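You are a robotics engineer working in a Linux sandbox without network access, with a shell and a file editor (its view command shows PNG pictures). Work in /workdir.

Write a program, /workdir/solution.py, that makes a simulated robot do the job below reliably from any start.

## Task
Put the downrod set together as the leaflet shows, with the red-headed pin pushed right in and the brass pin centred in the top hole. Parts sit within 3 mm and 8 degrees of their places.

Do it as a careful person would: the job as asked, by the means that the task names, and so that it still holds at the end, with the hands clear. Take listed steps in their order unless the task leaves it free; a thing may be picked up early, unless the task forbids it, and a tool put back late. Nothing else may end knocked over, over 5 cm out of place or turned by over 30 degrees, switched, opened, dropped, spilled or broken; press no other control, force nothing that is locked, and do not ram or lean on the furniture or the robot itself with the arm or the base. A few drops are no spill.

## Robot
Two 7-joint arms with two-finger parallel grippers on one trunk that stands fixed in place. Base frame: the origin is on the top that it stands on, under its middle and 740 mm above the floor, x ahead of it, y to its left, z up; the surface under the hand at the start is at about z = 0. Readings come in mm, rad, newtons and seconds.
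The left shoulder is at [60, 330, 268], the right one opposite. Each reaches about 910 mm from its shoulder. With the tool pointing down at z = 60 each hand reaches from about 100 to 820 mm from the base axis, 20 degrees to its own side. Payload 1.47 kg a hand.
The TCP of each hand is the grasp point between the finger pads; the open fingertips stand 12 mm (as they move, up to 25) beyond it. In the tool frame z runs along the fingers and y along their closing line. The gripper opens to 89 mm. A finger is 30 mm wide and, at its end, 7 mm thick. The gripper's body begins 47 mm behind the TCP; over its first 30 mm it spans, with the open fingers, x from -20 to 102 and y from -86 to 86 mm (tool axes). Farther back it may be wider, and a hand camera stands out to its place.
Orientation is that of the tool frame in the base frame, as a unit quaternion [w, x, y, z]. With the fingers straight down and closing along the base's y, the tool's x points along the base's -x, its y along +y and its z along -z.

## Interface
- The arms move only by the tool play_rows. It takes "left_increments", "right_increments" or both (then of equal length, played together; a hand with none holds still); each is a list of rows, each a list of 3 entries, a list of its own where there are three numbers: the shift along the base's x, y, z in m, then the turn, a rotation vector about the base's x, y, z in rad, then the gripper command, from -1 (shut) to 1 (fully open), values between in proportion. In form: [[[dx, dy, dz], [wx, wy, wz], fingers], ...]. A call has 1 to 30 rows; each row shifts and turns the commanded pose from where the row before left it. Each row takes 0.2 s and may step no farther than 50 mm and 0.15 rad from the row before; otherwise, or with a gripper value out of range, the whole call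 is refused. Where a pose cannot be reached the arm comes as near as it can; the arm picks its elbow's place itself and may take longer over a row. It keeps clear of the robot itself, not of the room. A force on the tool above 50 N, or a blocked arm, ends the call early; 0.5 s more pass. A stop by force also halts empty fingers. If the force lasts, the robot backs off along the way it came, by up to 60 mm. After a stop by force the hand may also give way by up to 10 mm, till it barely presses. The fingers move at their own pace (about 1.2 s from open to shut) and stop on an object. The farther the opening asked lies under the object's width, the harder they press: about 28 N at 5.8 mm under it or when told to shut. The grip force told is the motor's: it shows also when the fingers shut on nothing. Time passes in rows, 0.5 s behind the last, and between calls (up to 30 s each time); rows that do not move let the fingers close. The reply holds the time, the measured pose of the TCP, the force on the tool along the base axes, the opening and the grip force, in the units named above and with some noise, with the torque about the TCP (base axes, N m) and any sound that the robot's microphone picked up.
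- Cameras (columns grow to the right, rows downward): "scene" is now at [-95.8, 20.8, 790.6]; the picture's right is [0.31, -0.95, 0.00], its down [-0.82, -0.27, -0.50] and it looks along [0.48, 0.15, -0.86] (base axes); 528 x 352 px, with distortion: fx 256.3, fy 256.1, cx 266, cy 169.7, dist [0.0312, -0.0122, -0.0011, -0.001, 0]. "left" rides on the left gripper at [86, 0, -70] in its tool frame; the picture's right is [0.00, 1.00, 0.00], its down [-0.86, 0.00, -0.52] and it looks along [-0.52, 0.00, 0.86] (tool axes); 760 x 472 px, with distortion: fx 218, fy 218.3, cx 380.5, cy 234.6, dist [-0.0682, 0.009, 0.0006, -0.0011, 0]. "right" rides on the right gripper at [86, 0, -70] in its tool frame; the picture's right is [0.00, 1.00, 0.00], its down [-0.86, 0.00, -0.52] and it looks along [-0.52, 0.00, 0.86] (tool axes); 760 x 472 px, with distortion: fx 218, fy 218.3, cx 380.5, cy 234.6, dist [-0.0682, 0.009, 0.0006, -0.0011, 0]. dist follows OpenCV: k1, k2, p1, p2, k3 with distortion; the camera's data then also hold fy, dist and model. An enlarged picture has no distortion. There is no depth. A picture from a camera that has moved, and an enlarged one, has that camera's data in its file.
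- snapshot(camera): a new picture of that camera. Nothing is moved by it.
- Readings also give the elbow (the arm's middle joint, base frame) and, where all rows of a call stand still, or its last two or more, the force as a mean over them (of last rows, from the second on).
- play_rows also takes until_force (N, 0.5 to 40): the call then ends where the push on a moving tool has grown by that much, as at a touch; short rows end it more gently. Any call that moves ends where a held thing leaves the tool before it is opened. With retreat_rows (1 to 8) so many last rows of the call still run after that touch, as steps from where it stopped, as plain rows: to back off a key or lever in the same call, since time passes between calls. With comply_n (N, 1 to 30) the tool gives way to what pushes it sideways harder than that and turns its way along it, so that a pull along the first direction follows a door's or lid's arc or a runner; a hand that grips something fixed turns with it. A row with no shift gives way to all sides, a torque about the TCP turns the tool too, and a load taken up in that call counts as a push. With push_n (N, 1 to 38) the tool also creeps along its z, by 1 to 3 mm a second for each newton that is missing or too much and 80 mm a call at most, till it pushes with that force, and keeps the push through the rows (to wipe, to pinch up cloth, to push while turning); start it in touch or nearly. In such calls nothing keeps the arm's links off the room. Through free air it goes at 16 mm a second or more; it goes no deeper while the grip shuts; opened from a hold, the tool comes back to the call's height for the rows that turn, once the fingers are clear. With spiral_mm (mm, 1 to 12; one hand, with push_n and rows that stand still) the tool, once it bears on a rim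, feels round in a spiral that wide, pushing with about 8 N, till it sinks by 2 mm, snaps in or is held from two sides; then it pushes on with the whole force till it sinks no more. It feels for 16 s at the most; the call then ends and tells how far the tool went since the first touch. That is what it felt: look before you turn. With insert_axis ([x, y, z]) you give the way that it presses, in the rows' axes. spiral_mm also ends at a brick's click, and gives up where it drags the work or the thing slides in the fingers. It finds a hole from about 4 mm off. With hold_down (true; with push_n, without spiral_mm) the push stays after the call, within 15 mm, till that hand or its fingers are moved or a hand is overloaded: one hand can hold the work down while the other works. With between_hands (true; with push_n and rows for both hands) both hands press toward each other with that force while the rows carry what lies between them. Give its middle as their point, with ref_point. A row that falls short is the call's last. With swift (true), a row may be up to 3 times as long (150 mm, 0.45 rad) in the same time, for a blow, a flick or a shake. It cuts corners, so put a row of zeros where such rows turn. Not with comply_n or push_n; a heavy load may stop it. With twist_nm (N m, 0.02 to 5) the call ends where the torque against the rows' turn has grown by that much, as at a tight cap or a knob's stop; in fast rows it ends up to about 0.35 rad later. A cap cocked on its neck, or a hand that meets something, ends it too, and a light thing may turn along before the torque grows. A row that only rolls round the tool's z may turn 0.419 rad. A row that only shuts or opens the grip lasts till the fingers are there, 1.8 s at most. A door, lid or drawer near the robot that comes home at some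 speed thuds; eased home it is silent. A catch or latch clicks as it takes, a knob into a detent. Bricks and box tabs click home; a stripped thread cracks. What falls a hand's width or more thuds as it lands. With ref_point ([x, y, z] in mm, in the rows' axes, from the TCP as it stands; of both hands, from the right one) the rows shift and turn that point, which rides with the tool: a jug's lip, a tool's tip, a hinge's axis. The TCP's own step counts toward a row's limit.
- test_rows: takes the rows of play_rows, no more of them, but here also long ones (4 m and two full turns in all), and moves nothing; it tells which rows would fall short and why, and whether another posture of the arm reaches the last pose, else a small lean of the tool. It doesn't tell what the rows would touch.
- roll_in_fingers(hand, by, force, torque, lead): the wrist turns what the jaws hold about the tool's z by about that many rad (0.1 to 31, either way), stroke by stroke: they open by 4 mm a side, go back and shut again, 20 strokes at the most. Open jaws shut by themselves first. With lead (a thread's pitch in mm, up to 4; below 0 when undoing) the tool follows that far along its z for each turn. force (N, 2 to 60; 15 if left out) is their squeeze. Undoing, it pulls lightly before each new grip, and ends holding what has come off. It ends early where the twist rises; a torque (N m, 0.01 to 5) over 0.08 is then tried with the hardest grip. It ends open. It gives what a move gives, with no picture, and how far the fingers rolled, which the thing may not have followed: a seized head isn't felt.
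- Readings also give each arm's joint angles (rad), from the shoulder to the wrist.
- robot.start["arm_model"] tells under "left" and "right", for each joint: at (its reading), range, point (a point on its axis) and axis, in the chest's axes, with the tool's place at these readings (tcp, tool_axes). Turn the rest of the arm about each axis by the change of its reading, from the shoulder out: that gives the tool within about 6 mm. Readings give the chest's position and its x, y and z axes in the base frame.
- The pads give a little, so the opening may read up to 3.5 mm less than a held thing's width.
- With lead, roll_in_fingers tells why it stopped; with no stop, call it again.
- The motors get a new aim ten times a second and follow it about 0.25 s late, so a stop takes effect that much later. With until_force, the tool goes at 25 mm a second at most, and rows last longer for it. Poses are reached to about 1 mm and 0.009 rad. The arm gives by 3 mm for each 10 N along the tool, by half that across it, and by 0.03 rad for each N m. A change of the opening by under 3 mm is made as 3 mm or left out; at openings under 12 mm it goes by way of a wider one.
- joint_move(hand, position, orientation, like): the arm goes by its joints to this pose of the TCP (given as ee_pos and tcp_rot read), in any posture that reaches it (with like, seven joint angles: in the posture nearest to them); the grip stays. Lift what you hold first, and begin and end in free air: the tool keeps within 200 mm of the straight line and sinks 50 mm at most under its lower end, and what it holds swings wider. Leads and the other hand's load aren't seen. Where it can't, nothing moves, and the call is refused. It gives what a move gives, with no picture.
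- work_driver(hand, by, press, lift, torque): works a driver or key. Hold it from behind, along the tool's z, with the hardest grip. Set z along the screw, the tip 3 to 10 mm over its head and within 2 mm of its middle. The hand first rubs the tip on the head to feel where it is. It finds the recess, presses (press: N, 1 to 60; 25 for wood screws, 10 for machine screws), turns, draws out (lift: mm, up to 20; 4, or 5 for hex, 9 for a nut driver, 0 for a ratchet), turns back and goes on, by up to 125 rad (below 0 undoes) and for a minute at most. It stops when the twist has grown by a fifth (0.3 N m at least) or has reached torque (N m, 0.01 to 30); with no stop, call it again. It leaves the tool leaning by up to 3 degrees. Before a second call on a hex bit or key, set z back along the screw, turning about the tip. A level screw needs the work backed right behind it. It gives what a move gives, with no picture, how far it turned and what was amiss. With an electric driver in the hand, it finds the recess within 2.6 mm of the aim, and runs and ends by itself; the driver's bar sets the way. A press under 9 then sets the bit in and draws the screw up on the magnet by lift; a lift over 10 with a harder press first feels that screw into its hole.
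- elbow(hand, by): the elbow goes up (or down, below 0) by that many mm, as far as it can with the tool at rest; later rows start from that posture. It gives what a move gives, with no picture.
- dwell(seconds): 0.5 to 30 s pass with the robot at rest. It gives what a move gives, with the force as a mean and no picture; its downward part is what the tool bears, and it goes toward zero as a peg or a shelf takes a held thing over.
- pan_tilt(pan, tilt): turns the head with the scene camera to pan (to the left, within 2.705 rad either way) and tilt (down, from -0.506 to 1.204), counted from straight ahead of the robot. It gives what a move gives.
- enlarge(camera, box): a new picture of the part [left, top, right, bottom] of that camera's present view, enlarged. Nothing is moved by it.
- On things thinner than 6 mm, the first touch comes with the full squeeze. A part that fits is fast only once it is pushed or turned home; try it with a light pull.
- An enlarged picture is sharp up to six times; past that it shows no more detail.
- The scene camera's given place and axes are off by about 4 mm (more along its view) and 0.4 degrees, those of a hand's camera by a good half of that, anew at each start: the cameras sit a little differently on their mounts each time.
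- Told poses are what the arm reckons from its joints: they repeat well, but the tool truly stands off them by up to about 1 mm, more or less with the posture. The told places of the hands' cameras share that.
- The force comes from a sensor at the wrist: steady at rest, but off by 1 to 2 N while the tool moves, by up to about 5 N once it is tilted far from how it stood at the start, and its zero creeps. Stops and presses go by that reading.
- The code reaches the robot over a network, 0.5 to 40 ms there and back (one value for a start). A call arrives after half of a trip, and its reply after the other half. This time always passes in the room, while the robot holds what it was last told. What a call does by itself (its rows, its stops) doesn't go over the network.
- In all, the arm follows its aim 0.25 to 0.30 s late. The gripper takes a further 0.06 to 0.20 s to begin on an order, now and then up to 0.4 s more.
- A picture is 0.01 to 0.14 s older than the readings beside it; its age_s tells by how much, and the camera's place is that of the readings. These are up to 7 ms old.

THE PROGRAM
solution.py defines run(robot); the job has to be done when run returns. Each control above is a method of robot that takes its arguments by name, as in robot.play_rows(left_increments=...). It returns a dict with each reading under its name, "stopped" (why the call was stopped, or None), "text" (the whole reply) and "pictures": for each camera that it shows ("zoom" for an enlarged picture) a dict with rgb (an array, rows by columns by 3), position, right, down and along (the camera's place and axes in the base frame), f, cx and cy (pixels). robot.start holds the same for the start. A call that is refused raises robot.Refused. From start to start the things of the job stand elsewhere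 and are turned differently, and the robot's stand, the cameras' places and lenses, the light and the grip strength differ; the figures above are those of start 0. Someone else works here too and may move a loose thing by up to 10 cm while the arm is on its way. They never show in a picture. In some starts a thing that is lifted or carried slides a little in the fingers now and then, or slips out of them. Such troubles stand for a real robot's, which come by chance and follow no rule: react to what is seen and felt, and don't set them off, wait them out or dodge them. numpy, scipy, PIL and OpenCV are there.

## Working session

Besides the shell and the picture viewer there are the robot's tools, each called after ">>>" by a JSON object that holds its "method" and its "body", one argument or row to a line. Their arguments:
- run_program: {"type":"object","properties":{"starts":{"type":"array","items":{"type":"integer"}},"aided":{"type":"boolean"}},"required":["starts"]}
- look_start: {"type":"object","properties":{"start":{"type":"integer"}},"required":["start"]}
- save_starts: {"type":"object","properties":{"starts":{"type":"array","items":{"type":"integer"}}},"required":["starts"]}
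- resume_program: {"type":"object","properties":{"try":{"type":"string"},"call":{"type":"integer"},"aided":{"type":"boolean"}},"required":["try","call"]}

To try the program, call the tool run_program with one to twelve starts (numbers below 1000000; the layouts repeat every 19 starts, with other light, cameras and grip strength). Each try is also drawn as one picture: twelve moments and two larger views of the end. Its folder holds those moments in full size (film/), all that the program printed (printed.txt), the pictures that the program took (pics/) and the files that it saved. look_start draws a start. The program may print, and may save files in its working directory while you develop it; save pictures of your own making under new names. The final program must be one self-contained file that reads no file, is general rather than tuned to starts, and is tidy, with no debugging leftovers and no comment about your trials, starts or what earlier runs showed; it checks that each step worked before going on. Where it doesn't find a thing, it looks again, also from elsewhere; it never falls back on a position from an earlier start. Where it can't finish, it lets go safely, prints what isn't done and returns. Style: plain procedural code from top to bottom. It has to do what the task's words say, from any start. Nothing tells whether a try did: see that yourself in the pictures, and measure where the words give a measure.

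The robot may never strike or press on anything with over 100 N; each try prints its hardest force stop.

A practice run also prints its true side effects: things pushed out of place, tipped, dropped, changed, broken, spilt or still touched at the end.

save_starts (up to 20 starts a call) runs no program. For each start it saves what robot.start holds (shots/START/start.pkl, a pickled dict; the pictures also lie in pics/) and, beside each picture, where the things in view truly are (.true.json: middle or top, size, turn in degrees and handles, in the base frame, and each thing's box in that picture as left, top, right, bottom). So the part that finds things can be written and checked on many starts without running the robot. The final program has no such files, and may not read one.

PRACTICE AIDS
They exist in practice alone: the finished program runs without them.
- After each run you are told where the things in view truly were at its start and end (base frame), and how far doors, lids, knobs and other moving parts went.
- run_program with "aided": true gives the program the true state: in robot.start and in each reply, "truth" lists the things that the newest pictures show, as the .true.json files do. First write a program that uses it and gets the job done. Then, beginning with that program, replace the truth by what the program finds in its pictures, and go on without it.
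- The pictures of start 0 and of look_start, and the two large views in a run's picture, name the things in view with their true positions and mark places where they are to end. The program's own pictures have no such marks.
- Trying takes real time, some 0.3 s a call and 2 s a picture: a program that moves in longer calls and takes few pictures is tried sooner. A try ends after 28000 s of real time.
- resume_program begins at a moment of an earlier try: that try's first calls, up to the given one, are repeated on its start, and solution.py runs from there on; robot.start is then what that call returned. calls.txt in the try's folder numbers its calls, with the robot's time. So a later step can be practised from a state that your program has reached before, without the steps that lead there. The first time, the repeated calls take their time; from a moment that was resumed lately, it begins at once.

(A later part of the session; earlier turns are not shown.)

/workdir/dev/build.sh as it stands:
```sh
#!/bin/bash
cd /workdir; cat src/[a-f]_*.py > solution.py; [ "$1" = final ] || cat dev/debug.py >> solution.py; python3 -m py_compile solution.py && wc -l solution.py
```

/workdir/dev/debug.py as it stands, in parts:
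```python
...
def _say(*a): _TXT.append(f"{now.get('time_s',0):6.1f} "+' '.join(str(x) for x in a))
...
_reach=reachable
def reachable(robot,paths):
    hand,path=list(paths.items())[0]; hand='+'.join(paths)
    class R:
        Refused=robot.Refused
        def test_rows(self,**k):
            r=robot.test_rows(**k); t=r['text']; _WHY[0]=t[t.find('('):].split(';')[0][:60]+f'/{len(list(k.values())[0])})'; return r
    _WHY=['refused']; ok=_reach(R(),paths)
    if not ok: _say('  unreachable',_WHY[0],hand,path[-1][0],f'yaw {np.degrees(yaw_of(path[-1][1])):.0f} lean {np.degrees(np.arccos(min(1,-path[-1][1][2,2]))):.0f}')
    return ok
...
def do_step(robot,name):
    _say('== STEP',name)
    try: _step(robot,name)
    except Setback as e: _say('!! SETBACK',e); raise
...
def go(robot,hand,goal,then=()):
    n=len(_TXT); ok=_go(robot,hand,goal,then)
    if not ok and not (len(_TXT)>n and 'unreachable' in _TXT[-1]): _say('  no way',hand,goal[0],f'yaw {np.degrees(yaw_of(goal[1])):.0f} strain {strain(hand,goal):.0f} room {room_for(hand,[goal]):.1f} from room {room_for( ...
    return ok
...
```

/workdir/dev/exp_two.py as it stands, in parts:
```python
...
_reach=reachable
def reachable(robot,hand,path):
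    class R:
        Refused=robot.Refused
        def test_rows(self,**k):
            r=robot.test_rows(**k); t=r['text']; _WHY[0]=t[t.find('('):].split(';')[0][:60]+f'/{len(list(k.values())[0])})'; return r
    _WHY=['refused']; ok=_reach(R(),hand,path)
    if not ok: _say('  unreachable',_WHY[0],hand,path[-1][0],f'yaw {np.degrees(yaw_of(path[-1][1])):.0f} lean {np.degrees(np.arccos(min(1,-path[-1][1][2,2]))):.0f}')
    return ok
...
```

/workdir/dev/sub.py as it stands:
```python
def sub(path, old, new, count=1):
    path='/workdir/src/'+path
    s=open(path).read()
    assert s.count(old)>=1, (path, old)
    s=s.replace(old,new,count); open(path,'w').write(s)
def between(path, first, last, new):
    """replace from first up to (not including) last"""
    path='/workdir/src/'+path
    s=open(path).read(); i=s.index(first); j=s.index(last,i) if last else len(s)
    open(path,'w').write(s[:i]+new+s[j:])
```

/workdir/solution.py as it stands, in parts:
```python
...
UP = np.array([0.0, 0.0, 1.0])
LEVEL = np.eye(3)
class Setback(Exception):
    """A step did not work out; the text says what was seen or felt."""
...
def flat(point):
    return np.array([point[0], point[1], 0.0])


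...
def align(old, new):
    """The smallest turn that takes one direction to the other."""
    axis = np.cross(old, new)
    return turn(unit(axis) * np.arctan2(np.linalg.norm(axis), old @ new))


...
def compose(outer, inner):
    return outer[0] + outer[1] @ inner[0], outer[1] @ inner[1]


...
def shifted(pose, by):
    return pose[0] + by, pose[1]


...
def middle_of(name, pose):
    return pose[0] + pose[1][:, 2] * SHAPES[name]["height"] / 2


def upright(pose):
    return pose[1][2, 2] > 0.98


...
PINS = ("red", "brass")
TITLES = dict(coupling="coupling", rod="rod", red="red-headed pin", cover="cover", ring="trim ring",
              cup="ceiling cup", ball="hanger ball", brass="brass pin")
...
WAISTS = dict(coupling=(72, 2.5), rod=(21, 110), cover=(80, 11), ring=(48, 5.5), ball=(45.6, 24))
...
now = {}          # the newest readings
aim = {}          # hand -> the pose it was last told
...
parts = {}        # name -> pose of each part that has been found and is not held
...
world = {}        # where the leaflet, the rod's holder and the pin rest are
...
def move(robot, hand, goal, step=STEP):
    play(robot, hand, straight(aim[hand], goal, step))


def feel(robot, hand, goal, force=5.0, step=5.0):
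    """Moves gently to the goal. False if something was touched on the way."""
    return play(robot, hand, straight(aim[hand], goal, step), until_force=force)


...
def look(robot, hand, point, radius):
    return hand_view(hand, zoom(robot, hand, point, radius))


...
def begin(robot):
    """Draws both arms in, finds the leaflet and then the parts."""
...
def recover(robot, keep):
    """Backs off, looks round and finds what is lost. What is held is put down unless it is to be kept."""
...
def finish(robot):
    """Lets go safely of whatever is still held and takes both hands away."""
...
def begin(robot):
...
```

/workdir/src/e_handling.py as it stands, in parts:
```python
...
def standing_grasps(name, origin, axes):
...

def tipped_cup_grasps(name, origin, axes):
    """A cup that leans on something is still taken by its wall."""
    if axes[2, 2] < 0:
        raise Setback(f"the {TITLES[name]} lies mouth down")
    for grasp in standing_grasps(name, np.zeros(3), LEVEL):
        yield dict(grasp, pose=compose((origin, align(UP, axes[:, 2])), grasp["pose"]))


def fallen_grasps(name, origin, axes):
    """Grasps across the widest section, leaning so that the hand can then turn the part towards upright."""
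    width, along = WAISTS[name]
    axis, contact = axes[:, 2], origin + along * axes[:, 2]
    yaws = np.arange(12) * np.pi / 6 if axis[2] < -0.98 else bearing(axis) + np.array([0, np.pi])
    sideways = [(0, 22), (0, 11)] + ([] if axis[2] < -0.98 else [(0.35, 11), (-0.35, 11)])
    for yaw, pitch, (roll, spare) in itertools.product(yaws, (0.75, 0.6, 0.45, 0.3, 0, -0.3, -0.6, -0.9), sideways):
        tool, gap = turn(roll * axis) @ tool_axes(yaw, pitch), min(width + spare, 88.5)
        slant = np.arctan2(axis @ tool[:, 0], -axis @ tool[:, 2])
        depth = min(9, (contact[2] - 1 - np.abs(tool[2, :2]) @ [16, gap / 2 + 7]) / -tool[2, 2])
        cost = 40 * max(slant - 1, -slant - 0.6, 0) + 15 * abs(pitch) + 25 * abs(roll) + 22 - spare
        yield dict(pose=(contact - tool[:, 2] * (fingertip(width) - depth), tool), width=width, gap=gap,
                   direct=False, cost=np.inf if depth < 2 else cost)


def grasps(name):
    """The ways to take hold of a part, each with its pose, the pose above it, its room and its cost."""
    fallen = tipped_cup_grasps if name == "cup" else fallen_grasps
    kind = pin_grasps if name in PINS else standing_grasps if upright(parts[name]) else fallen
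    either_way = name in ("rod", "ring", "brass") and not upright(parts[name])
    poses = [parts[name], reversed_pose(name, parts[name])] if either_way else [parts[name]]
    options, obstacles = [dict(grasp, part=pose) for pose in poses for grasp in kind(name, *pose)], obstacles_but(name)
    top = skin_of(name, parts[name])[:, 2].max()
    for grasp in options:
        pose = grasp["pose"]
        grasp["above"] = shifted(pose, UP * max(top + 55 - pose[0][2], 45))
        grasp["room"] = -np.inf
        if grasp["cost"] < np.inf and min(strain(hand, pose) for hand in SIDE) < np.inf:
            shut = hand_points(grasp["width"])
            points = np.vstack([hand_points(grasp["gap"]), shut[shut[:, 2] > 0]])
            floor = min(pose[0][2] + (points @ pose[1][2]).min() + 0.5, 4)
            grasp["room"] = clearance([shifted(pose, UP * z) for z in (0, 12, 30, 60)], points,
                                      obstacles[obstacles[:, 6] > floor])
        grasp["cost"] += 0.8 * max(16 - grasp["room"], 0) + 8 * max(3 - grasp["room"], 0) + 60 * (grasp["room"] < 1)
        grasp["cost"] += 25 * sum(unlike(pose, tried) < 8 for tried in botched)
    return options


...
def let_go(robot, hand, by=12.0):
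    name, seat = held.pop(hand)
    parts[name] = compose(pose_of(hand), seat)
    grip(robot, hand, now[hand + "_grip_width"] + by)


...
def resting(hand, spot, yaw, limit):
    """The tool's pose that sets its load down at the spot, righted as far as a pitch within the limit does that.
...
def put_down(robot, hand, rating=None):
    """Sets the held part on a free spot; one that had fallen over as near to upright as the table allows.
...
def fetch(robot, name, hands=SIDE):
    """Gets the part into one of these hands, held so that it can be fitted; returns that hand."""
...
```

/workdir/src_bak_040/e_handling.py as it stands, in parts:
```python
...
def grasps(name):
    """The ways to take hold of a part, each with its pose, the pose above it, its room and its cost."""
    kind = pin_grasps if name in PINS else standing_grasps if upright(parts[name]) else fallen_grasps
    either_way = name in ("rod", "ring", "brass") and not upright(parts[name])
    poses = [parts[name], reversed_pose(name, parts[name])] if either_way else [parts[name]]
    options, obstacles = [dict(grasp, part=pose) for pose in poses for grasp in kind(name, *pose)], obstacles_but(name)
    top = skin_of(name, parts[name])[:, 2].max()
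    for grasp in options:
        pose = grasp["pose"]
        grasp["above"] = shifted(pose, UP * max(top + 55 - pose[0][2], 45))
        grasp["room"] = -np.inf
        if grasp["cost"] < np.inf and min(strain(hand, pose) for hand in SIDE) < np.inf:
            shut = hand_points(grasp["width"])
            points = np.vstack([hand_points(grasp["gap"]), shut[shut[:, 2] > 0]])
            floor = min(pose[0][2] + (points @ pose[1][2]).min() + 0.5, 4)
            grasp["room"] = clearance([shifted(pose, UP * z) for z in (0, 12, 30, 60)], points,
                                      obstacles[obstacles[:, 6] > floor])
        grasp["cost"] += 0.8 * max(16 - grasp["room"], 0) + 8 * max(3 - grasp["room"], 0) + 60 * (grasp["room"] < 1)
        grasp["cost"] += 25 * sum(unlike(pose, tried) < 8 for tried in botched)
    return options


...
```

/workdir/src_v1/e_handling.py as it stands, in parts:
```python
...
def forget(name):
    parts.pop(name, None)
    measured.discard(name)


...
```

```bash
cd /workdir && grep -v "  fit \|find_fallen\|  scan\|elbow" runs/047_start309/log.txt | cut -c1-210 | sed -n 8,75p; grep -c "flip at" runs/047_start309/log.txt; grep -n "flip\|SETBACK\|rake" runs/047_start309/log.txt | cut -c1-160 | head -40
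```

```text
 405.2 == STEP cup
 405.2   flip at [196.67 -40.99  24.23]
 421.3 r park<turn_cup_over 22 [ 370.9 -547.7  338.9] yaw -150 lean 0 F [-0.4, 0.1, 0.3] w 20.8 q [-0.1 -0.4 -0.4  2.1 -0.1  1.4  2.1]  
 432.7 l turn_cup_over<turn_cup_over 45 [200.   34.3  89.8] yaw -172 lean 47 F [0.0, 0.8, 0.9] w 0.0 q [ 2.3 -0.9 -1.7  2.6 -0.3  0.8 -2.1]  
 444.8 r turn_cup_over<turn_cup_over 45 [ 201.  -116.5   91.6] yaw 172 lean 47 F [-0.1, -0.2, 0.0] w 0.0 q [ 1.9 -1.3 -1.6  2.7 -0.6  1.2 -1.9]  
 446.6   unreachable (row 17: the arm would meet the other arm/18) left+right [ 216.07 -170.02   59.59] yaw -159 lean 50
 450.2 l unwind<park 13 [350.2  -0.5 379.1] yaw -156 lean 0 F [-0.2, 0.3, 0.3] w 20.0 q [ 1.6 -0.2 -0.7  1.7 -0.1  1.5 -1.8]  
 462.6 l park<turn_cup_over 42 [371.6 548.2 341.1] yaw 150 lean 0 F [-0.1, 0.5, -0.3] w 20.0 q [-0.2 -0.4 -0.3  2.1 -0.1  1.4  2.1]  
 473.2 r park<turn_cup_over 45 [ 371.1 -548.1  341.6] yaw -150 lean 0 F [-0.4, 0.1, 0.1] w 20.0 q [-1.4 -0.4  0.6  2.   0.2  1.5  1.8]  
 485.1 l turn_cup_over<turn_cup_over 47 [220.6  30.3  92. ] yaw 173 lean 47 F [-0.5, 1.2, 1.1] w 0.0 q [ 2.4 -1.1 -1.7  2.4 -0.4  1.1 -2.1]  
 497.3 r turn_cup_over<turn_cup_over 45 [ 181.4 -114.9   93.4] yaw 157 lean 47 F [-0.4, 0.0, 0.1] w 0.0 q [ 1.5 -0.7 -1.3  2.9  0.1  0.8 -2.4]  
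 498.7   unreachable (row 18: the arm would meet the other arm/19) left+right [ 216.07 -170.02   59.59] yaw -159 lean 50
 502.1 l unwind<park 12 [350.8  -0.6 381.5] yaw -164 lean 0 F [-0.1, 0.5, 0.0] w 20.0 q [ 2.4  0.5 -2.   1.7  0.5  1.6 -2.4]  
 516.6 l park<turn_cup_over 43 [371.2 548.3 341.4] yaw 150 lean 0 F [0.1, 0.4, 0.1] w 20.0 q [-0.3 -0.3 -0.3  2.  -0.1  1.4  2.1]  
 527.2 r park<turn_cup_over 45 [ 371.2 -548.   343.1] yaw -150 lean 0 F [-0.3, 0.2, -0.1] w 20.0 q [-1.7 -0.6  0.8  2.   0.4  1.5  1.6]  
 539.3 l turn_cup_over<turn_cup_over 45 [205.7  34.1  91.2] yaw -169 lean 57 F [-0.5, 1.1, 1.5] w 0.0 q [ 2.3 -1.4 -1.7  2.5 -0.5  1.1 -1.8]  
 551.9 r turn_cup_over<turn_cup_over 46 [ 204.8 -116.7   90. ] yaw 169 lean 57 F [0.0, 0.1, 0.1] w 0.0 q [ 2.1 -0.8 -1.7  2.6 -0.   1.1 -2.4]  
 553.3   unreachable (row 12: joint 2, 4 at its end (1 is at the shoulder)/18) left+right [193.01 -50.62  64.65] yaw 144 lean 40
 556.9 l unwind<park 13 [349.5  -1.  383.3] yaw -154 lean 0 F [-0.3, 0.4, 0.2] w 20.0 q [ 2.4  0.5 -2.   1.7  0.5  1.7 -2.2]  
 570.9 l park<turn_cup_over 41 [370.5 548.1 341.7] yaw 149 lean 0 F [0.0, 0.4, -0.2] w 20.0 q [-0.2 -0.4 -0.3  2.1 -0.1  1.4  2.1]  
 574.5 r unwind<park 13 [350.2   0.4 381.3] yaw 162 lean 0 F [-0.3, -0.2, -0.1] w 20.0 q [ 2.4  0.6 -2.   1.7  0.5  1.7 -2.4]  
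 588.9 r park<turn_cup_over 42 [ 370.8 -548.7  339.3] yaw -150 lean 0 F [-0.1, 0.0, 0.4] w 20.0 q [-0.2 -0.3 -0.3  2.1 -0.1  1.4  2.1]  
 599.8 l turn_cup_over<turn_cup_over 47 [224.3  29.7  87.4] yaw 176 lean 57 F [-1.0, 0.4, 1.7] w 0.0 q [ 2.5 -1.3 -1.8  2.2 -0.5  1.3 -2. ]  
 612.4 r turn_cup_over<turn_cup_over 47 [ 185.8 -115.5   86.8] yaw 154 lean 57 F [-0.1, -0.3, 0.2] w 0.0 q [ 1.7 -1.5 -1.8  2.8 -0.8  1.1 -1.7]  
 614.5   unreachable (row 10: joint 2, 4 at its end (1 is at the shoulder)/18) left+right [193.01 -50.62  64.65] yaw 144 lean 40
 617.9 l unwind<park 12 [350.7  -0.7 379.2] yaw -163 lean 0 F [-0.3, 0.3, -0.1] w 20.0 q [ 2.4  0.5 -2.   1.7  0.5  1.6 -2.4]  
 632.3 l park<turn_cup_over 42 [370.8 548.2 341.4] yaw 150 lean 0 F [0.1, 0.2, -0.1] w 20.0 q [-0.3 -0.4 -0.3  2.1 -0.1  1.4  2.1]  
 643.3 r park<turn_cup_over 47 [ 371.3 -548.4  337.3] yaw -150 lean 0 F [-0.4, -0.3, 0.2] w 20.0 q [-1.7 -0.5  0.8  2.   0.4  1.5  1.7]  
 655.1 l turn_cup_over<turn_cup_over 45 [204.9  34.2  90.3] yaw -170 lean 57 F [-0.4, 0.6, 1.3] w 0.0 q [ 2.3 -1.3 -1.8  2.5 -0.5  1.1 -1.8]  
 667.8 r turn_cup_over<turn_cup_over 46 [ 205.2 -116.3   88.2] yaw 169 lean 57 F [-0.2, -0.3, -0.1] w 0.0 q [ 2.1 -0.6 -1.8  2.6  0.1  1.1 -2.5]  
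 669.0   unreachable (row 12: joint 2, 4 at its end (1 is at the shoulder)/18) left+right [163.01 -20.62  64.65] yaw 144 lean 40
 672.5 l unwind<park 13 [350.8  -1.2 381.5] yaw -154 lean 0 F [0.1, 0.4, -0.3] w 20.0 q [ 2.4  0.5 -2.   1.7  0.5  1.6 -2.2]  
 686.8 l park<turn_cup_over 41 [370.8 547.6 339.8] yaw 150 lean 0 F [0.3, 0.6, -0.2] w 20.0 q [-0.2 -0.4 -0.3  2.1 -0.1  1.4  2.1]  
 690.4 r unwind<park 13 [349.7   0.7 379.7] yaw 162 lean 0 F [-0.3, -0.2, 0.2] w 20.0 q [ 2.3  0.7 -2.   1.7  0.6  1.7 -2.5]  
 704.6 r park<turn_cup_over 42 [ 370.3 -547.3  341.7] yaw -150 lean 0 F [-0.3, -0.4, 0.1] w 20.0 q [-0.2 -0.4 -0.3  2.1 -0.1  1.4  2.1]  
 715.6 l turn_cup_over<turn_cup_over 47 [224.3  29.1  90.4] yaw 175 lean 57 F [-0.7, 1.0, 1.2] w 0.0 q [ 2.5 -1.3 -1.8  2.2 -0.5  1.3 -2. ]  
 728.3 r turn_cup_over<turn_cup_over 47 [ 185.6 -115.    89.3] yaw 155 lean 57 F [-0.3, -0.4, 0.1] w 0.0 q [ 1.7 -1.5 -1.8  2.8 -0.7  1.1 -1.7]  
 730.4   unreachable (row 10: joint 2, 4 at its end (1 is at the shoulder)/18) left+right [163.01 -20.62  64.65] yaw 144 lean 40
 733.8 l unwind<park 12 [349.9  -1.3 381.6] yaw -163 lean 0 F [0.0, 0.6, -0.2] w 20.0 q [ 2.4  0.5 -2.   1.7  0.5  1.7 -2.4]  
 748.1 l park<turn_cup_over 43 [371.4 547.9 342.2] yaw 150 lean 0 F [0.2, 0.4, 0.2] w 20.0 q [-0.3 -0.4 -0.3  2.  -0.1  1.4  2.1]  
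 759.1 r park<turn_cup_over 47 [ 370.7 -547.5  339.3] yaw -149 lean 0 F [-0.1, -0.3, -0.1] w 20.0 q [-1.7 -0.5  0.8  2.   0.4  1.5  1.6]  
 771.6 l turn_cup_over<turn_cup_over 49 [219.4  30.9  91.3] yaw 160 lean 34 F [0.8, 0.6, -0.2] w 0.0 q [ 0.9 -0.2 -0.   2.8 -2.3  0.  -0.3]  
 776.2 l unwind<park 12 [351.3  -1.4 381.1] yaw -163 lean 0 F [-0.2, 0.6, 0.1] w 20.0 q [ 1.8 -0.2 -0.8  1.7 -0.1  1.5 -1.9]  
 789.1 l park<turn_cup_over 43 [370.6 548.5 337.7] yaw 150 lean 0 F [-0.2, 0.2, 0.1] w 20.0 q [-0.3 -0.4 -0.3  2.1 -0.1  1.4  2.1]  
 800.5 l turn_cup_over<turn_cup_over 49 [218.6  30.2  91.7] yaw 160 lean 35 F [0.6, 0.7, 0.0] w 0.0 q [ 0.9 -0.2 -0.   2.8 -2.3  0.  -0.3]  
 800.5   flipped False
 800.5   no way left [250.78 -80.95  96.5 ] yaw -36 strain 0 room 26.9 from room 26.8
 806.4 l unwind<park 12 [349.9  -1.  380.7] yaw -163 lean 0 F [-0.1, 0.8, -0.1] w 20.0 q [ 1.8 -0.2 -0.8  1.7 -0.1  1.5 -1.9]  
 819.2 l park<rake 43 [371.  547.9 338.1] yaw 150 lean 0 F [0.1, 0.7, -0.1] w 20.0 q [-0.3 -0.3 -0.3  2.1 -0.1  1.4  2.1]  
 824.6 r rake<pick 22 [250.  -80.7  94.8] yaw -36 lean 0 F [-0.4, -0.3, 0.0] w 0.0 q [-0.1 -0.6  1.1  2.7  0.7  0.8  1. ]  
 829.6 r feel<rake 14 [250.4 -80.1  24.6] yaw -36 lean 0 F [-0.2, -0.3, -0.1] w 0.0 q [ 0.2 -0.   0.7  2.8  0.1  0.4  1.5]  
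 833.6 r feel<rake 15 [215.8 -55.1  24.8] yaw -36 lean 0 F [-0.5, -0.5, -0.3] w 0.0 q [ 0.3 -0.   0.8  2.8  0.1  0.4  1.6]  
 835.5 r move<back_off 5 [219.3 -57.3  94.9] yaw -36 lean 0 F [-0.3, -0.4, 0.0] w 0.0 q [ 0.4 -0.4  0.7  2.8  0.3  0.7  1.4]  
 837.7 r search<pick 6 [196.5 -40.8 259.1] yaw -0 lean 0 F [-0.5, -0.3, -0.1] w 0.0 q [ 0.6 -0.6  0.4  2.4  0.3  1.3  0.9]  
 838.7   flip at [163.87 -18.72  24.42]
 852.4 r park<turn_cup_over 23 [ 371.4 -548.   339.6] yaw -149 lean 0 F [-0.4, -0.3, 0.0] w 20.0 q [-0.2 -0.4 -0.3  2.1 -0.1  1.4  2.1]  
 863.6 l turn_cup_over<turn_cup_over 48 [187.   53.4  89.1] yaw 173 lean 47 F [-0.3, 0.6, 1.2] w 0.0 q [ 2.3 -1.1 -1.7  2.5 -0.5  1.1 -2. ]  
 876.2 r turn_cup_over<turn_cup_over 46 [148.  -92.2  91.7] yaw 157 lean 47 F [-0.4, -0.4, -0.2] w 0.0 q [ 1.7 -1.2 -1.6  3.  -0.7  0.8 -1.7]  
 878.3   unreachable (row 11: joint 2, 4 at its end (1 is at the shoulder)/19) left+right [ 216.07 -170.02   59.59] yaw -159 lean 50
 882.5 l unwind<park 14 [350.3  -0.4 378.9] yaw -163 lean 0 F [0.1, 0.3, 0.0] w 20.0 q [ 2.5  0.5 -2.   1.7  0.4  1.6 -2.4]  
 897.2 l park<turn_cup_over 43 [371.7 547.5 339.3] yaw 149 lean 1 F [0.3, 0.5, -0.2] w 20.0 q [-0.2 -0.4 -0.3  2.1 -0.1  1.4  2.1]  
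 908.0 r park<turn_cup_over 46 [ 370.8 -548.1  342.1] yaw -150 lean 0 F [-0.5, -0.5, -0.4] w 20.0 q [-1.7 -0.5  0.8  2.   0.4  1.5  1.6]  
 920.5 l turn_cup_over<turn_cup_over 49 [192.1  51.4  86.4] yaw 175 lean 57 F [-1.0, 0.9, 1.7] w 0.0 q [ 2.4 -1.3 -1.8  2.4 -0.5  1.3 -2. ]  
 933.3 r turn_cup_over<turn_cup_over 48 [152.4 -93.3  89.9] yaw 155 lean 57 F [-0.5, -0.4, -0.3] w 0.0 q [ 1.8 -0.7 -1.5  2.9  0.2  0.8 -2.4]  
 934.9   unreachable (row 10: joint 2, 4 at its end (1 is at the shoulder)/18) left+right [193.01 -50.62  64.65] yaw 144 lean 40
 938.7 l unwind<park 14 [350.8  -0.6 377.7] yaw -163 lean 0 F [0.2, 0.6, -0.4] w 20.0 q [ 1.7 -0.2 -0.8  1.7 -0.1  1.5 -1.9]  
 951.5 l park<turn_cup_over 43 [371.2 547.1 339.2] yaw 150 lean 1 F [0.2, 0.5, -0.3] w 20.0 q [-0.2 -0.3 -0.3  2.1 -0.1  1.4  2.1]  
 962.7 r park<turn_cup_over 48 [ 370.9 -547.7  339.5] yaw -149 lean 0 F [-0.4, -0.1, -0.5] w 20.0 q [-1.8 -0.6  0.9  2.   0.4  1.5  1.6]  
8
13: 405.2   flip at [196.67 -40.99  24.23]
80: 800.5   flipped False
83: 819.2 l park<rake 43 [371.  547.9 338.1] yaw 150 lean 0 F [0.1, 0.7, -0.1] w 20.0 q [-0.3 -0.3 -0.3  2.1 -0.1  1.4  2.1]  
84: 824.6 r rake<pick 22 [250.  -80.7  94.8] yaw -36 lean 0 F [-0.4, -0.3, 0.0] w 0.0 q [-0.1 -0.6  1.1  2.7  0.7  0.8  1. ]  
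86: 829.6 r feel<rake 14 [250.4 -80.1  24.6] yaw -36 lean 0 F [-0.2, -0.3, -0.1] w 0.0 q [ 0.2 -0.   0.7  2.8  0.1  0.4  1.5]  
87: 833.6 r feel<rake 15 [215.8 -55.1  24.8] yaw -36 lean 0 F [-0.5, -0.5, -0.3] w 0.0 q [ 0.3 -0.   0.8  2.8  0.1  0.4  1.6]  
95: 838.7   flip at [163.87 -18.72  24.42]
165:1200.9   flipped True
171:1218.3   flip at [187.73 -53.89  23.73]
239:1611.8   flipped False
242:1618.3 l rake<pick 16 [294.2 -69.   93.8] yaw -111 lean 23 F [0.6, 1.6, 0.5] w 0.0 q [ 1.   0.1 -0.   2.4  0.7  0.5 -1.6]  
243:1622.1 l feel<rake 14 [283.8 -94.7  30. ] yaw -111 lean 23 F [0.9, 1.5, 0.3] w 0.0 q [ 1.   0.3  0.1  2.3  0.9  0.4 -1.7]  
244:1626.0 l feel<rake 15 [243.4 -79.4  29.7] yaw -111 lean 23 F [1.4, 1.4, -0.4] w 0.0 q [ 1.   0.2  0.1  2.5  1.   0.3 -1.8]  
251:1633.2   flip at [185.62 -54.03  23.68]
319:2031.2   flipped False
324:2050.3 l park<rake 43 [371.1 547.9 340.6] yaw 149 lean 0 F [0.3, 1.1, -0.4] w 20.0 q [-0.2 -0.4 -0.3  2.1 -0.1  1.4  2.1]  
325:2056.9 r rake<pick 28 [249.9 -95.4  94.1] yaw 57 lean 0 F [-0.3, 0.2, 0.0] w 0.0 q [ 0.3 -0.4  0.7  2.8  0.4  0.7 -0.4]  
327:2061.7 r feel<rake 14 [249.9 -95.6  25.7] yaw 57 lean 0 F [-0.6, 0.0, 0.1] w 0.0 q [ 0.4 -0.1  0.5  2.8  0.1  0.4 -0.2]  
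328:2065.6 r feel<rake 15 [214.  -72.4  25.4] yaw 57 lean 0 F [-0.5, 0.1, -0.1] w 0.0 q [ 0.5 -0.1  0.6  2.9  0.1  0.4 -0.1]  
336:2071.4   flip at [163.24 -37.61  24.23]
386:2369.1   flipped False
387:2377.7 r rake<pick 28 [202.9  16.6  93. ] yaw 54 lean 0 F [-0.4, 0.4, 0.2] w 0.0 q [ 0.  -0.2  1.2  2.6  0.3  0.7  0. ]  
389:2382.7 r feel<rake 14 [202.7  16.9  24.4] yaw 54 lean 0 F [-0.6, 0.2, 0.7] w 0.0 q [ 0.4  0.2  0.8  2.6 -0.3  0.4  0.4]  
390:2386.6 r feel<rake 15 [177.9 -18.1  24.6] yaw 54 lean 0 F [-0.6, 0.3, 0.1] w 0.0 q [ 0.3  0.   0.9  2.7 -0.   0.4  0.3]  
398:2393.2   flip at [140.75 -68.41  24.05]
439:2622.1   flipped True
491:2693.0 !! SETBACK the ceiling cup is not on its seat
497:2694.9   flip at [201.6  187.39  54.86]
498:2694.9   flipped False
499:2707.5 r rake<pick 28 [312.6  66.9  91.9] yaw 143 lean 23 F [-0.8, 0.1, 0.2] w 0.0 q [ 0.9  0.1  0.   2.6 -0.2  0.1 -1.3]  
500:2710.7 r feel<rake 15 [325.1  84.1  44.7] yaw 143 lean 23 F [-1.1, -0.3, 1.5] w 0.0 q [ 1.   0.3 -0.1  2.5 -0.2 -0.  -1.3] stopped in row 13 (right hand): t
588:2951.8 !! SETBACK cannot find the ceiling cup
605:2975.9   flip at [215.3  211.85  54.72]
606:2975.9   flipped False
607:2982.8 l rake<pick 8 [310.2 270.5  96.7] yaw -58 lean 0 F [0.4, 1.3, 0.0] w 0.0 q [ 0.7 -0.6 -0.6  2.9 -0.5  0.8 -0.4]  
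609:2987.7 l feel<rake 15 [310.4 270.4  25.9] yaw -58 lean 0 F [0.4, 1.0, -0.4] w 0.0 q [ 0.7 -0.3 -0.6  3.  -0.4  0.4 -0.5]  
610:2991.6 l feel<rake 15 [274.4 248.2  26.7] yaw -59 lean 0 F [0.5, 2.8, 0.9] w 0.0 q [ 0.7 -0.4 -0.5  3.1 -0.4  0.4 -0.4]  
691:3215.6 !! SETBACK cannot find the ceiling cup
```

```bash
cd /workdir && sed -n '150,170p;428,492p' runs/047_start309/log.txt | grep -v "find_fallen\|elbow" | cut -c1-230; grep "left+right" runs/047_start309/log.txt | sed 's/.*(row [0-9]*: //' | cut -c1-45 | sed 's#/[0-9]*).*##' | sort | uniq -c
```

```text
1150.5 l turn_cup_over<turn_cup_over 48 [172.6  56.3  89.2] yaw -169 lean 57 F [-0.2, 1.2, 1.4] w 0.0 q [ 2.1 -1.6 -1.7  2.6 -0.8  1.2 -1.6]  
1164.0 r turn_cup_over<turn_cup_over 48 [172.  -93.8  87.3] yaw 169 lean 57 F [-0.2, -0.8, -0.1] w 0.0 q [ 2.  -1.4 -1.7  2.6 -0.6  1.2 -1.8]  
1169.4 l feel<turn_cup_over 13 [172.9  56.7  29.5] yaw -169 lean 57 F [-0.3, 1.2, 1.5] w 0.0 q [ 2.6 -0.7 -2.1  2.6  0.3  0.8 -2.6]  
1172.7 r feel<turn_cup_over 12 [171.9 -94.2  27.4] yaw 170 lean 57 F [0.0, -0.5, -0.4] w 0.0 q [ 2.5 -0.6 -2.1  2.6  0.3  0.9 -2.7]  
1172.7   both [172.7, 45.1, 29.9] [171.5, -82.8, 28.0] [0.0, 4.7, 1.8] [0.2, -5.1, 1.2] None [ 2.6 -0.7 -2.1  2.6  0.3  0.8 -2.6] [ 2.5 -0.6 -2.1  2.6  0.3  0.8 -2.7]
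1178.2   both [172.3, 43.8, 109.5] [171.3, -81.5, 106.9] [-0.3, 4.9, 1.0] [0.1, -4.1, -0.7] None [ 2.3 -0.6 -1.7  2.6  0.4  1.  -2.5] [ 2.1 -0.5 -1.6  2.7  0.4  1.1 -2.6]
1183.8   both [160.1, 10.6, 101.4] [132.4, -110.6, 111.3] [1.7, 5.6, -0.8] [-1.3, -5.2, -0.3] None [ 2.  -0.5 -1.   2.9  0.2  0.4 -2.5] [ 1.2 -1.  -0.4  3.2  0.   0.8 -1.9]
1186.6   both [160.4, 12.0, 75.7] [134.0, -108.5, 89.2] [2.1, 8.4, -1.1] [-1.6, -7.9, 0.2] None [ 2.1 -0.5 -1.2  2.9  0.2  0.3 -2.6] [ 1.1 -0.8 -0.   3.2  0.5  0.7 -2.2]
1193.9 l move<turn_cup_over 4 [164.5  29.2  76.7] yaw 169 lean 30 F [0.5, 1.2, -0.1] w 0.0 q [ 2.  -0.5 -1.1  2.9  0.2  0.4 -2.6]  
1197.0 r move<turn_cup_over 5 [ 129.1 -127.8   88.1] yaw 164 lean 20 F [-0.2, -0.6, 0.0] w 0.0 q [ 1.6 -1.6 -1.3  3.2 -1.2  1.3 -1.2]  
1199.0 l move<back_off 5 [165.3  29.5 146.2] yaw 169 lean 30 F [0.4, 1.2, -0.2] w 0.0 q [ 1.7 -0.7 -0.8  2.9  0.   0.6 -2.4]  
1200.9 r move<back_off 5 [ 128.7 -127.7  158.5] yaw 164 lean 20 F [0.0, -0.6, -0.2] w 0.0 q [ 1.8 -1.7 -1.   3.  -0.8  1.4 -1.1]  
1200.9   flipped True
1212.1 l park<search 48 [371.2 546.7 339.8] yaw 149 lean 0 F [0.2, 0.4, -0.2] w 20.0 q [-0.6 -0.3 -0.   2.1 -0.   1.4  2. ]  
1218.3 r search<pick 26 [146.8 -48.5 259.8] yaw 0 lean 0 F [0.1, -0.5, -0.4] w 0.0 q [ 1.6 -0.7 -0.2  2.5 -0.2  1.3  1.4]  
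1218.3   scan # 2 {'brass': [272.0, -45.0], 'cup': [188.0, -54.0]} (array([290.52, -24.89]), 0)
2589.8 r turn_cup_over<turn_cup_over 49 [ 130.  -143.3   86. ] yaw 154 lean 57 F [-0.3, 0.0, 0.6] w 0.0 q [ 1.4 -1.3 -1.8  3.  -0.6  1.1 -1.9]  
2595.5 l feel<turn_cup_over 13 [168.3   2.7  30.1] yaw 176 lean 57 F [-0.3, 2.0, 1.4] w 0.0 q [ 2.9 -0.9 -2.1  2.3  0.1  1.  -2.4]  
2598.8 r feel<turn_cup_over 12 [ 129.8 -143.5   27.2] yaw 155 lean 57 F [-0.3, 0.1, 0.4] w 0.0 q [ 2.2 -0.3 -1.9  2.9  0.7  0.8 -3. ]  
2598.8   both [165.7, -8.7, 29.8] [132.8, -131.7, 28.1] [-0.2, 6.0, 2.1] [-1.7, -4.5, 5.9] None [ 2.9 -0.9 -2.1  2.3  0.1  0.9 -2.4] [ 2.2 -0.4 -1.9  2.9  0.7  0.8 -3. ]
2604.4   both [165.3, -10.2, 169.6] [132.8, -130.9, 166.9] [0.3, 5.4, 1.0] [-1.6, -3.6, -0.4] None [ 2.6 -0.7 -1.7  2.3  0.2  1.2 -2.3] [ 1.1 -0.8 -0.8  3.   0.4  1.2 -2.4]
2609.9   both [177.6, -47.5, 156.0] [90.7, -141.1, 191.5] [0.9, 2.4, -0.9] [-0.5, 0.1, 0.4] stopped in row 21 (right hand): the arm was blocked; the commanded pose is now the measured one [ 1.9 -0.5 -0.8  2.8 -0.5  0.3 -2.1] [ 1. 
2616.3 l move<turn_cup_over 4 [191.7 -33.  157. ] yaw 152 lean 26 F [1.1, 2.0, -0.2] w 0.0 q [ 1.8 -0.5 -0.8  2.8 -0.5  0.3 -2.1]  
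2618.2 r move<turn_cup_over 5 [  78.8 -157.4  189.9] yaw 159 lean 22 F [-0.7, -0.1, 0.3] w 0.0 q [ 1.1 -2.   0.6  3.1  0.5  1.6 -1.7]  
2620.2 l move<back_off 5 [191.9 -32.9 226.4] yaw 152 lean 26 F [1.4, 2.0, -0.7] w 0.0 q [ 1.8 -0.7 -0.7  2.7 -0.5  0.6 -2.1]  
2622.1 r move<back_off 5 [  79.3 -157.5  259.1] yaw 159 lean 22 F [-0.6, 0.4, 0.3] w 0.0 q [ 0.9 -1.7  0.4  2.9  0.4  1.6 -1.8]  
2622.1   flipped True
2633.7 l park<search 50 [371.9 547.3 339.1] yaw 150 lean 0 F [0.4, 1.6, -0.1] w 20.0 q [ 0.1 -0.4 -0.6  2.1 -0.2  1.4  2.2]  
2641.1 r search<pick 27 [135.3 -95.  259.4] yaw -0 lean 0 F [-0.5, 0.0, 0.3] w 0.0 q [-0.1 -1.4  0.7  2.5  0.8  1.9  0.3]  
2642.8   scan # 6 {'brass': [272.0, -45.0], 'cup': [170.0, -41.0]} (array([289.81, -24.91]), 0)
2650.7 r approach<close_in 11 [263.6 -94.7 206.4] yaw 60 lean 0 F [-0.6, 0.3, 0.5] w 24.0 q [ 1.1 -0.5 -0.2  2.6 -0.1  1.1 -0.1]  
2650.7   scan # 7 {'brass': [271.0, -44.0], 'cup': [170.0, -39.0]} (array([289.96, -24.05]), 0)
2650.7   attitude cup measure<close_in # [8] 0.58 mid [170.68 -38.55  23.58] axis [0.02 0.02 1.  ]
2650.7   fit cup measure<close_in # [8] 0.59 at [170.14 -38.57   0.  ] d [-0.02  0.5   0.  ] rot [0. 0. 0.] yaw 3.7
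2657.4 r approach<close_in 4 [211.4 -61.8 106.3] yaw 60 lean 0 F [-0.6, 0.0, 0.5] w 24.0 q [ 1.1 -0.4 -0.1  2.8 -0.   0.7  0. ]  
2657.4   attitude cup measure<close_in # [8, 9] 0.53 mid [170.5  -38.5   23.17] axis [0.02 0.02 1.  ]
2657.4   fit cup measure<close_in # [9] 0.54 at [169.71 -38.34   0.  ] d [-0.28  0.57  0.  ] rot [0. 0. 0.] yaw 0.2
2657.4   take cup {'cost': 0.0, 'room': 30.0, 'direct': 1.0}
2661.4 r move<take 1 [210.  -61.9 106.2] yaw 60 lean 0 F [-0.4, 0.1, 0.2] w 24.0 q [ 1.1 -0.4 -0.1  2.8 -0.   0.7  0. ]  
2664.2 r feel<take 9 [210.5 -61.4  60.7] yaw 60 lean 0 F [-0.4, 0.6, 0.1] w 24.0 q [ 1.1 -0.2 -0.1  2.8 -0.   0.5  0. ]  
2666.1 r grip<take 2 [210.2 -61.5  62.2] yaw 60 lean 0 F [-0.8, 0.5, 1.0] w 5.6 q [ 1.1 -0.2 -0.1  2.8 -0.   0.5  0. ]  
2667.7 r move<back_off 3 [210.4 -62.1 106.3] yaw 60 lean 0 F [-0.6, 0.1, -0.5] w 5.6 q [ 1.2 -0.4 -0.1  2.8 -0.1  0.7  0.1]  
2670.2 r thread<do_step 7 [237.6  68.1 237.2] yaw 60 lean 0 F [-0.7, 0.1, -0.7] w 5.6 q [ 1.2 -0.1 -0.   2.1 -0.   1.1  0.1]  
2670.2   fit rod refit_rod<thread # [10] 0.73 at [244.91 173.77   2.34] d [ 0.41  0.77 -2.66] rot [ 0.08 -0.03 -0.  ] yaw 73.0
2670.2   fit cup measure_load<thread # [11] 0.59 at [197.83  90.91 171.45] d [1.14 1.2  2.4 ] rot [ 0.46  0.7  -0.  ] yaw 0.1
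2670.2   fit cup measure_load<thread # [11] 0.62 at [196.5   90.18 169.59] d [2.77 2.   0.52] rot [-1.03  0.36 -0.  ] yaw 0.1
2670.2   fit cup measure_load<thread # [11] 0.53 at [199.06  91.66 173.79] d [-0.51  0.31  3.8 ] rot [-0.39 -0.23 -0.  ] yaw 0.1
2670.2   fit cup measure_load<thread # [11] 0.48 at [194.96  89.1  167.49] d [ 3.98  2.79 -1.11] rot [-1.69  0.81 -0.  ] yaw 0.1
2670.2   fit cup measure_load<thread # [11] 0.42 at [202.34  93.76 179.46] d [0.04 0.52 1.86] rot [-0.72  0.55 -0.  ] yaw 0.1
2670.2   fit cup measure_load<thread # [11] 0.31 at [192.34  86.32 162.46] d [3.17 3.49 0.17] rot [-0.75  0.79 -0.  ] yaw 0.1
2670.2   fit cup measure_load<thread # [11] 0.39 at [200.19  92.37 175.26] d [-1.45  2.51 -1.12] rot [-0.4  -0.17 -0.  ] yaw -0.1
2670.2   fit cup measure_load<thread # [11] 0.45 at [197.38  90.37 171.62] d [-1.67  2.66 -1.21] rot [-1.25 -0.58 -0.  ] yaw -0.0
2670.2   fit cup measure_load<thread # [11] 0.40 at [201.67  93.28 177.74] d [-2.85  1.76  0.14] rot [-0.55 -1.99  0.  ] yaw 0.0
2670.2   fit cup measure_load<thread # [11] 0.41 at [194.63  88.5  168.97] d [-1.76  2.81 -2.31] rot [-1.67 -0.97 -0.  ] yaw 0.0
2670.2   fit cup measure_load<thread # [11] 0.40 at [202.27  93.85 179.31] d [-4.98  0.41  2.31] rot [-0.34 -2.43  0.  ] yaw 0.0
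2670.2   fit cup measure_load<thread # [11] 0.31 at [192.43  87.02 164.42] d [-1.22  3.22 -1.49] rot [-1.34 -1.1  -0.  ] yaw 0.0
2670.2   fit cup measure_load<thread # [11] 0.51 at [197.64  90.91 171.48] d [6.1  1.04 2.68] rot [-1.45  3.15 -0.  ] yaw -0.0
2670.2   fit cup measure_load<thread # [11] 0.64 at [195.48  89.19 167.72] d [6.44 1.61 2.71] rot [-0.07  3.12 -0.  ] yaw 0.0
2673.5 r move<thread 5 [284.4 148.2 242.7] yaw 60 lean 4 F [-0.7, 0.0, -0.3] w 5.6 q [ 1.2  0.1 -0.   1.9  0.   1.1  0.1]  
2675.2 r feel<lower 4 [284.5 147.8 222.7] yaw 60 lean 4 F [-0.7, 0.0, -0.3] w 5.6 q [ 1.1  0.1 -0.   1.9  0.   1.   0.1]  
2678.0 r feel<lower 9 [283.8 147.8 210.4] yaw 60 lean 4 F [-0.7, 0.2, -0.5] w 5.6 q [ 1.1  0.2 -0.   1.9  0.   1.   0.1]  
2681.5 r feel<lower 13 [283.9 148.  145.5] yaw 60 lean 4 F [-0.5, 0.0, -0.3] w 5.6 q [ 1.1  0.2 -0.   2.   0.   0.8  0.1]  
2683.3 r grip<let_go 2 [283.9 148.  145.5] yaw 60 lean 4 F [-0.5, 0.2, 0.6] w 18.0 q [ 1.1  0.2 -0.   2.   0.   0.8  0.1]  
2685.0 r move<back_off 4 [284.2 148.1 197.9] yaw 60 lean 4 F [-0.6, 0.1, 0.5] w 18.0 q [1.1 0.2 0.  1.9 0.  1.  0.1]  
2686.4 r measure_set<check_seat 2 [245.1 173.6 197.4] yaw 73 lean 0 F [-0.6, 0.1, 0.2] w 50.0 q [ 1.2  0.2  0.   1.8  0.   1.1 -0.1]  
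2686.4   fit rod refit_rod<measure_set # [12] 0.64 at [243.88 173.89   2.25] d [-0.96  0.34 -2.75] rot [-0.15  0.06 -0.28] yaw 72.7
2686.4   fit cup check_seat<do_step # [13] 0.69 at [243.1  173.41  59.46] d [-0.93 -0.86 -3.94] rot [-2.05 -0.21  0.  ] yaw 0.0
2690.3 r measure_set<check_seat 13 [243.7 174.7 198. ] yaw -17 lean 0 F [-0.4, 0.2, 0.2] w 50.0 q [ 1.3  0.2 -0.1  1.8  0.   1.1  1.5]  
2690.3   fit rod refit_rod<measure_set # [14] 0.66 at [243.8  173.19   2.25] d [-0.24 -1.08 -2.75] rot [0.35 0.3  0.  ] yaw 72.7
2690.3   fit cup check_seat<do_step # [15] 0.69 at [243.28 172.51  59.68] d [-1.27  0.19 -3.72] rot [0.43 1.93 0.  ] yaw 0.0
2693.0 r measure_set<check_seat 7 [244.2 172.3 198.1] yaw -62 lean 0 F [-0.7, 0.5, 0.1] w 50.0 q [ 1.4  0.2 -0.2  1.8  0.1  1.1  2.3]  
2693.0   fit rod refit_rod<measure_set # [16] 0.70 at [243.79 172.99   2.33] d [-0.76  0.68 -2.67] rot [0.58 0.06 0.  ] yaw 72.7
2693.0   fit cup check_seat<do_step # [17] 0.66 at [243.37 171.03  60.6 ] d [-0.56 -0.48 -2.8 ] rot [0.13 1.43 0.  ] yaw 0.0
2693.0 !! SETBACK the ceiling cup is not on its seat
2694.9 r recover<run 3 [244.9 172.6 280.4] yaw -62 lean 0 F [-0.7, 0.3, 0.2] w 50.0 q [ 1.4  0.2 -0.2  1.6  0.1  1.3  2.3]  
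     21 joint 2, 4 at its end (1 is at the shoulder)/
      8 the arm would meet the other arm
```

```bash
cd /workdir && mkdir -p src_flip && cp src/*.py src_flip/ && cp src_bak_040/*.py src/ && PYTHONPATH=dev python3 - <<'EOF'
from sub import *
sub('e_handling.py', '''def fallen_grasps(name, origin, axes):
    """Grasps across the widest section, leaning so that the hand can then turn the part towards upright."""
    if name not in WAISTS:
        raise Setback(f"the {TITLES[name]} lies so that the fingers cannot take it")
''', '''def tipped_cup_grasps(name, origin, axes):
    """A cup that leans on something is still taken by its wall. One that seems upturned first gets a close look."""
    if axes[2, 2] < 0:
        if name in measured:
            raise Setback(f"the {TITLES[name]} lies mouth down, where it is too wide for the fingers")
        origin, axes = flat(middle_of(name, (origin, axes))), LEVEL
    for grasp in standing_grasps(name, np.zeros(3), LEVEL):
        yield dict(grasp, pose=compose((origin, align(UP, axes[:, 2])), grasp["pose"]))


def fallen_grasps(name, origin, axes):
    """Grasps across the widest section, leaning so that the hand can then turn the part towards upright."""
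''')
sub('e_handling.py', '''    kind = pin_grasps if name in PINS else standing_grasps if upright(parts[name]) else fallen_grasps
''', '''    fallen = tipped_cup_grasps if name == "cup" else fallen_grasps
    kind = pin_grasps if name in PINS else standing_grasps if upright(parts[name]) else fallen
''')
for f in ('dev/debug.py','dev/debug_plain.py'):
    s=open(f).read()
    s=s.replace("def reachable(robot,paths):\n    hand,path=list(paths.items())[0]; hand='+'.join(paths)\n","def reachable(robot,hand,path):\n").replace("ok=_reach(R(),paths)","ok=_reach(R(),hand,path)")
    open(f,'w').write(s)
EOF
cat dev/debug_plain.py > dev/exp_lean.py; cat >> dev/exp_lean.py <<'EOF'
def _run(robot):
    begin(robot)
    def persist(label,f):
        for k in range(6):
            try:
                if k: recover(robot,keep=k%3!=2)
                f(); return True
            except (Setback,robot.Refused) as e:
                _say('!! SETBACK',e); print(label,'setback:',str(e)[:90])
        print(label,'GAVE UP'); return False
    persist('start',lambda:do_step(robot,'coupling'))
    for off in (50,58):
        try:
            hand=fetch(robot,'cup'); o,A=world['rest']; spot=o+A@[off,16,0]
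            for yaw in np.arange(8)*np.pi/4:
                goal=shifted(resting(hand,spot,yaw,np.pi)[0],17*UP)
                if go(robot,hand,shifted(goal,50*UP),[goal]): break
            else: print('no way'); break
            feel(robot,hand,goal,force=3); let_go(robot,hand,30); forget('cup'); move(robot,hand,shifted(aim[hand],UP*70))
        except Setback as e: print('(before)',e)
        n=len(_TXT); t0=now['time_s']
        def again():
            recover(robot,True); put_down(robot,fetch(robot,'cup'))
        ok=persist('cup',again)
        print([l[l.index('#'):] for l in _TXT[n:] if 'attitude cup measure' in l][:2],'takes',sum('take cup' in l for l in _TXT[n:]),ok,f"{now['time_s']-t0:.0f}s")
        if not ok: break
    finish(robot)
EOF
cat src/[a-f]_*.py dev/exp_lean.py > solution.py && python3 -m py_compile solution.py
```

```text
(no output)
```

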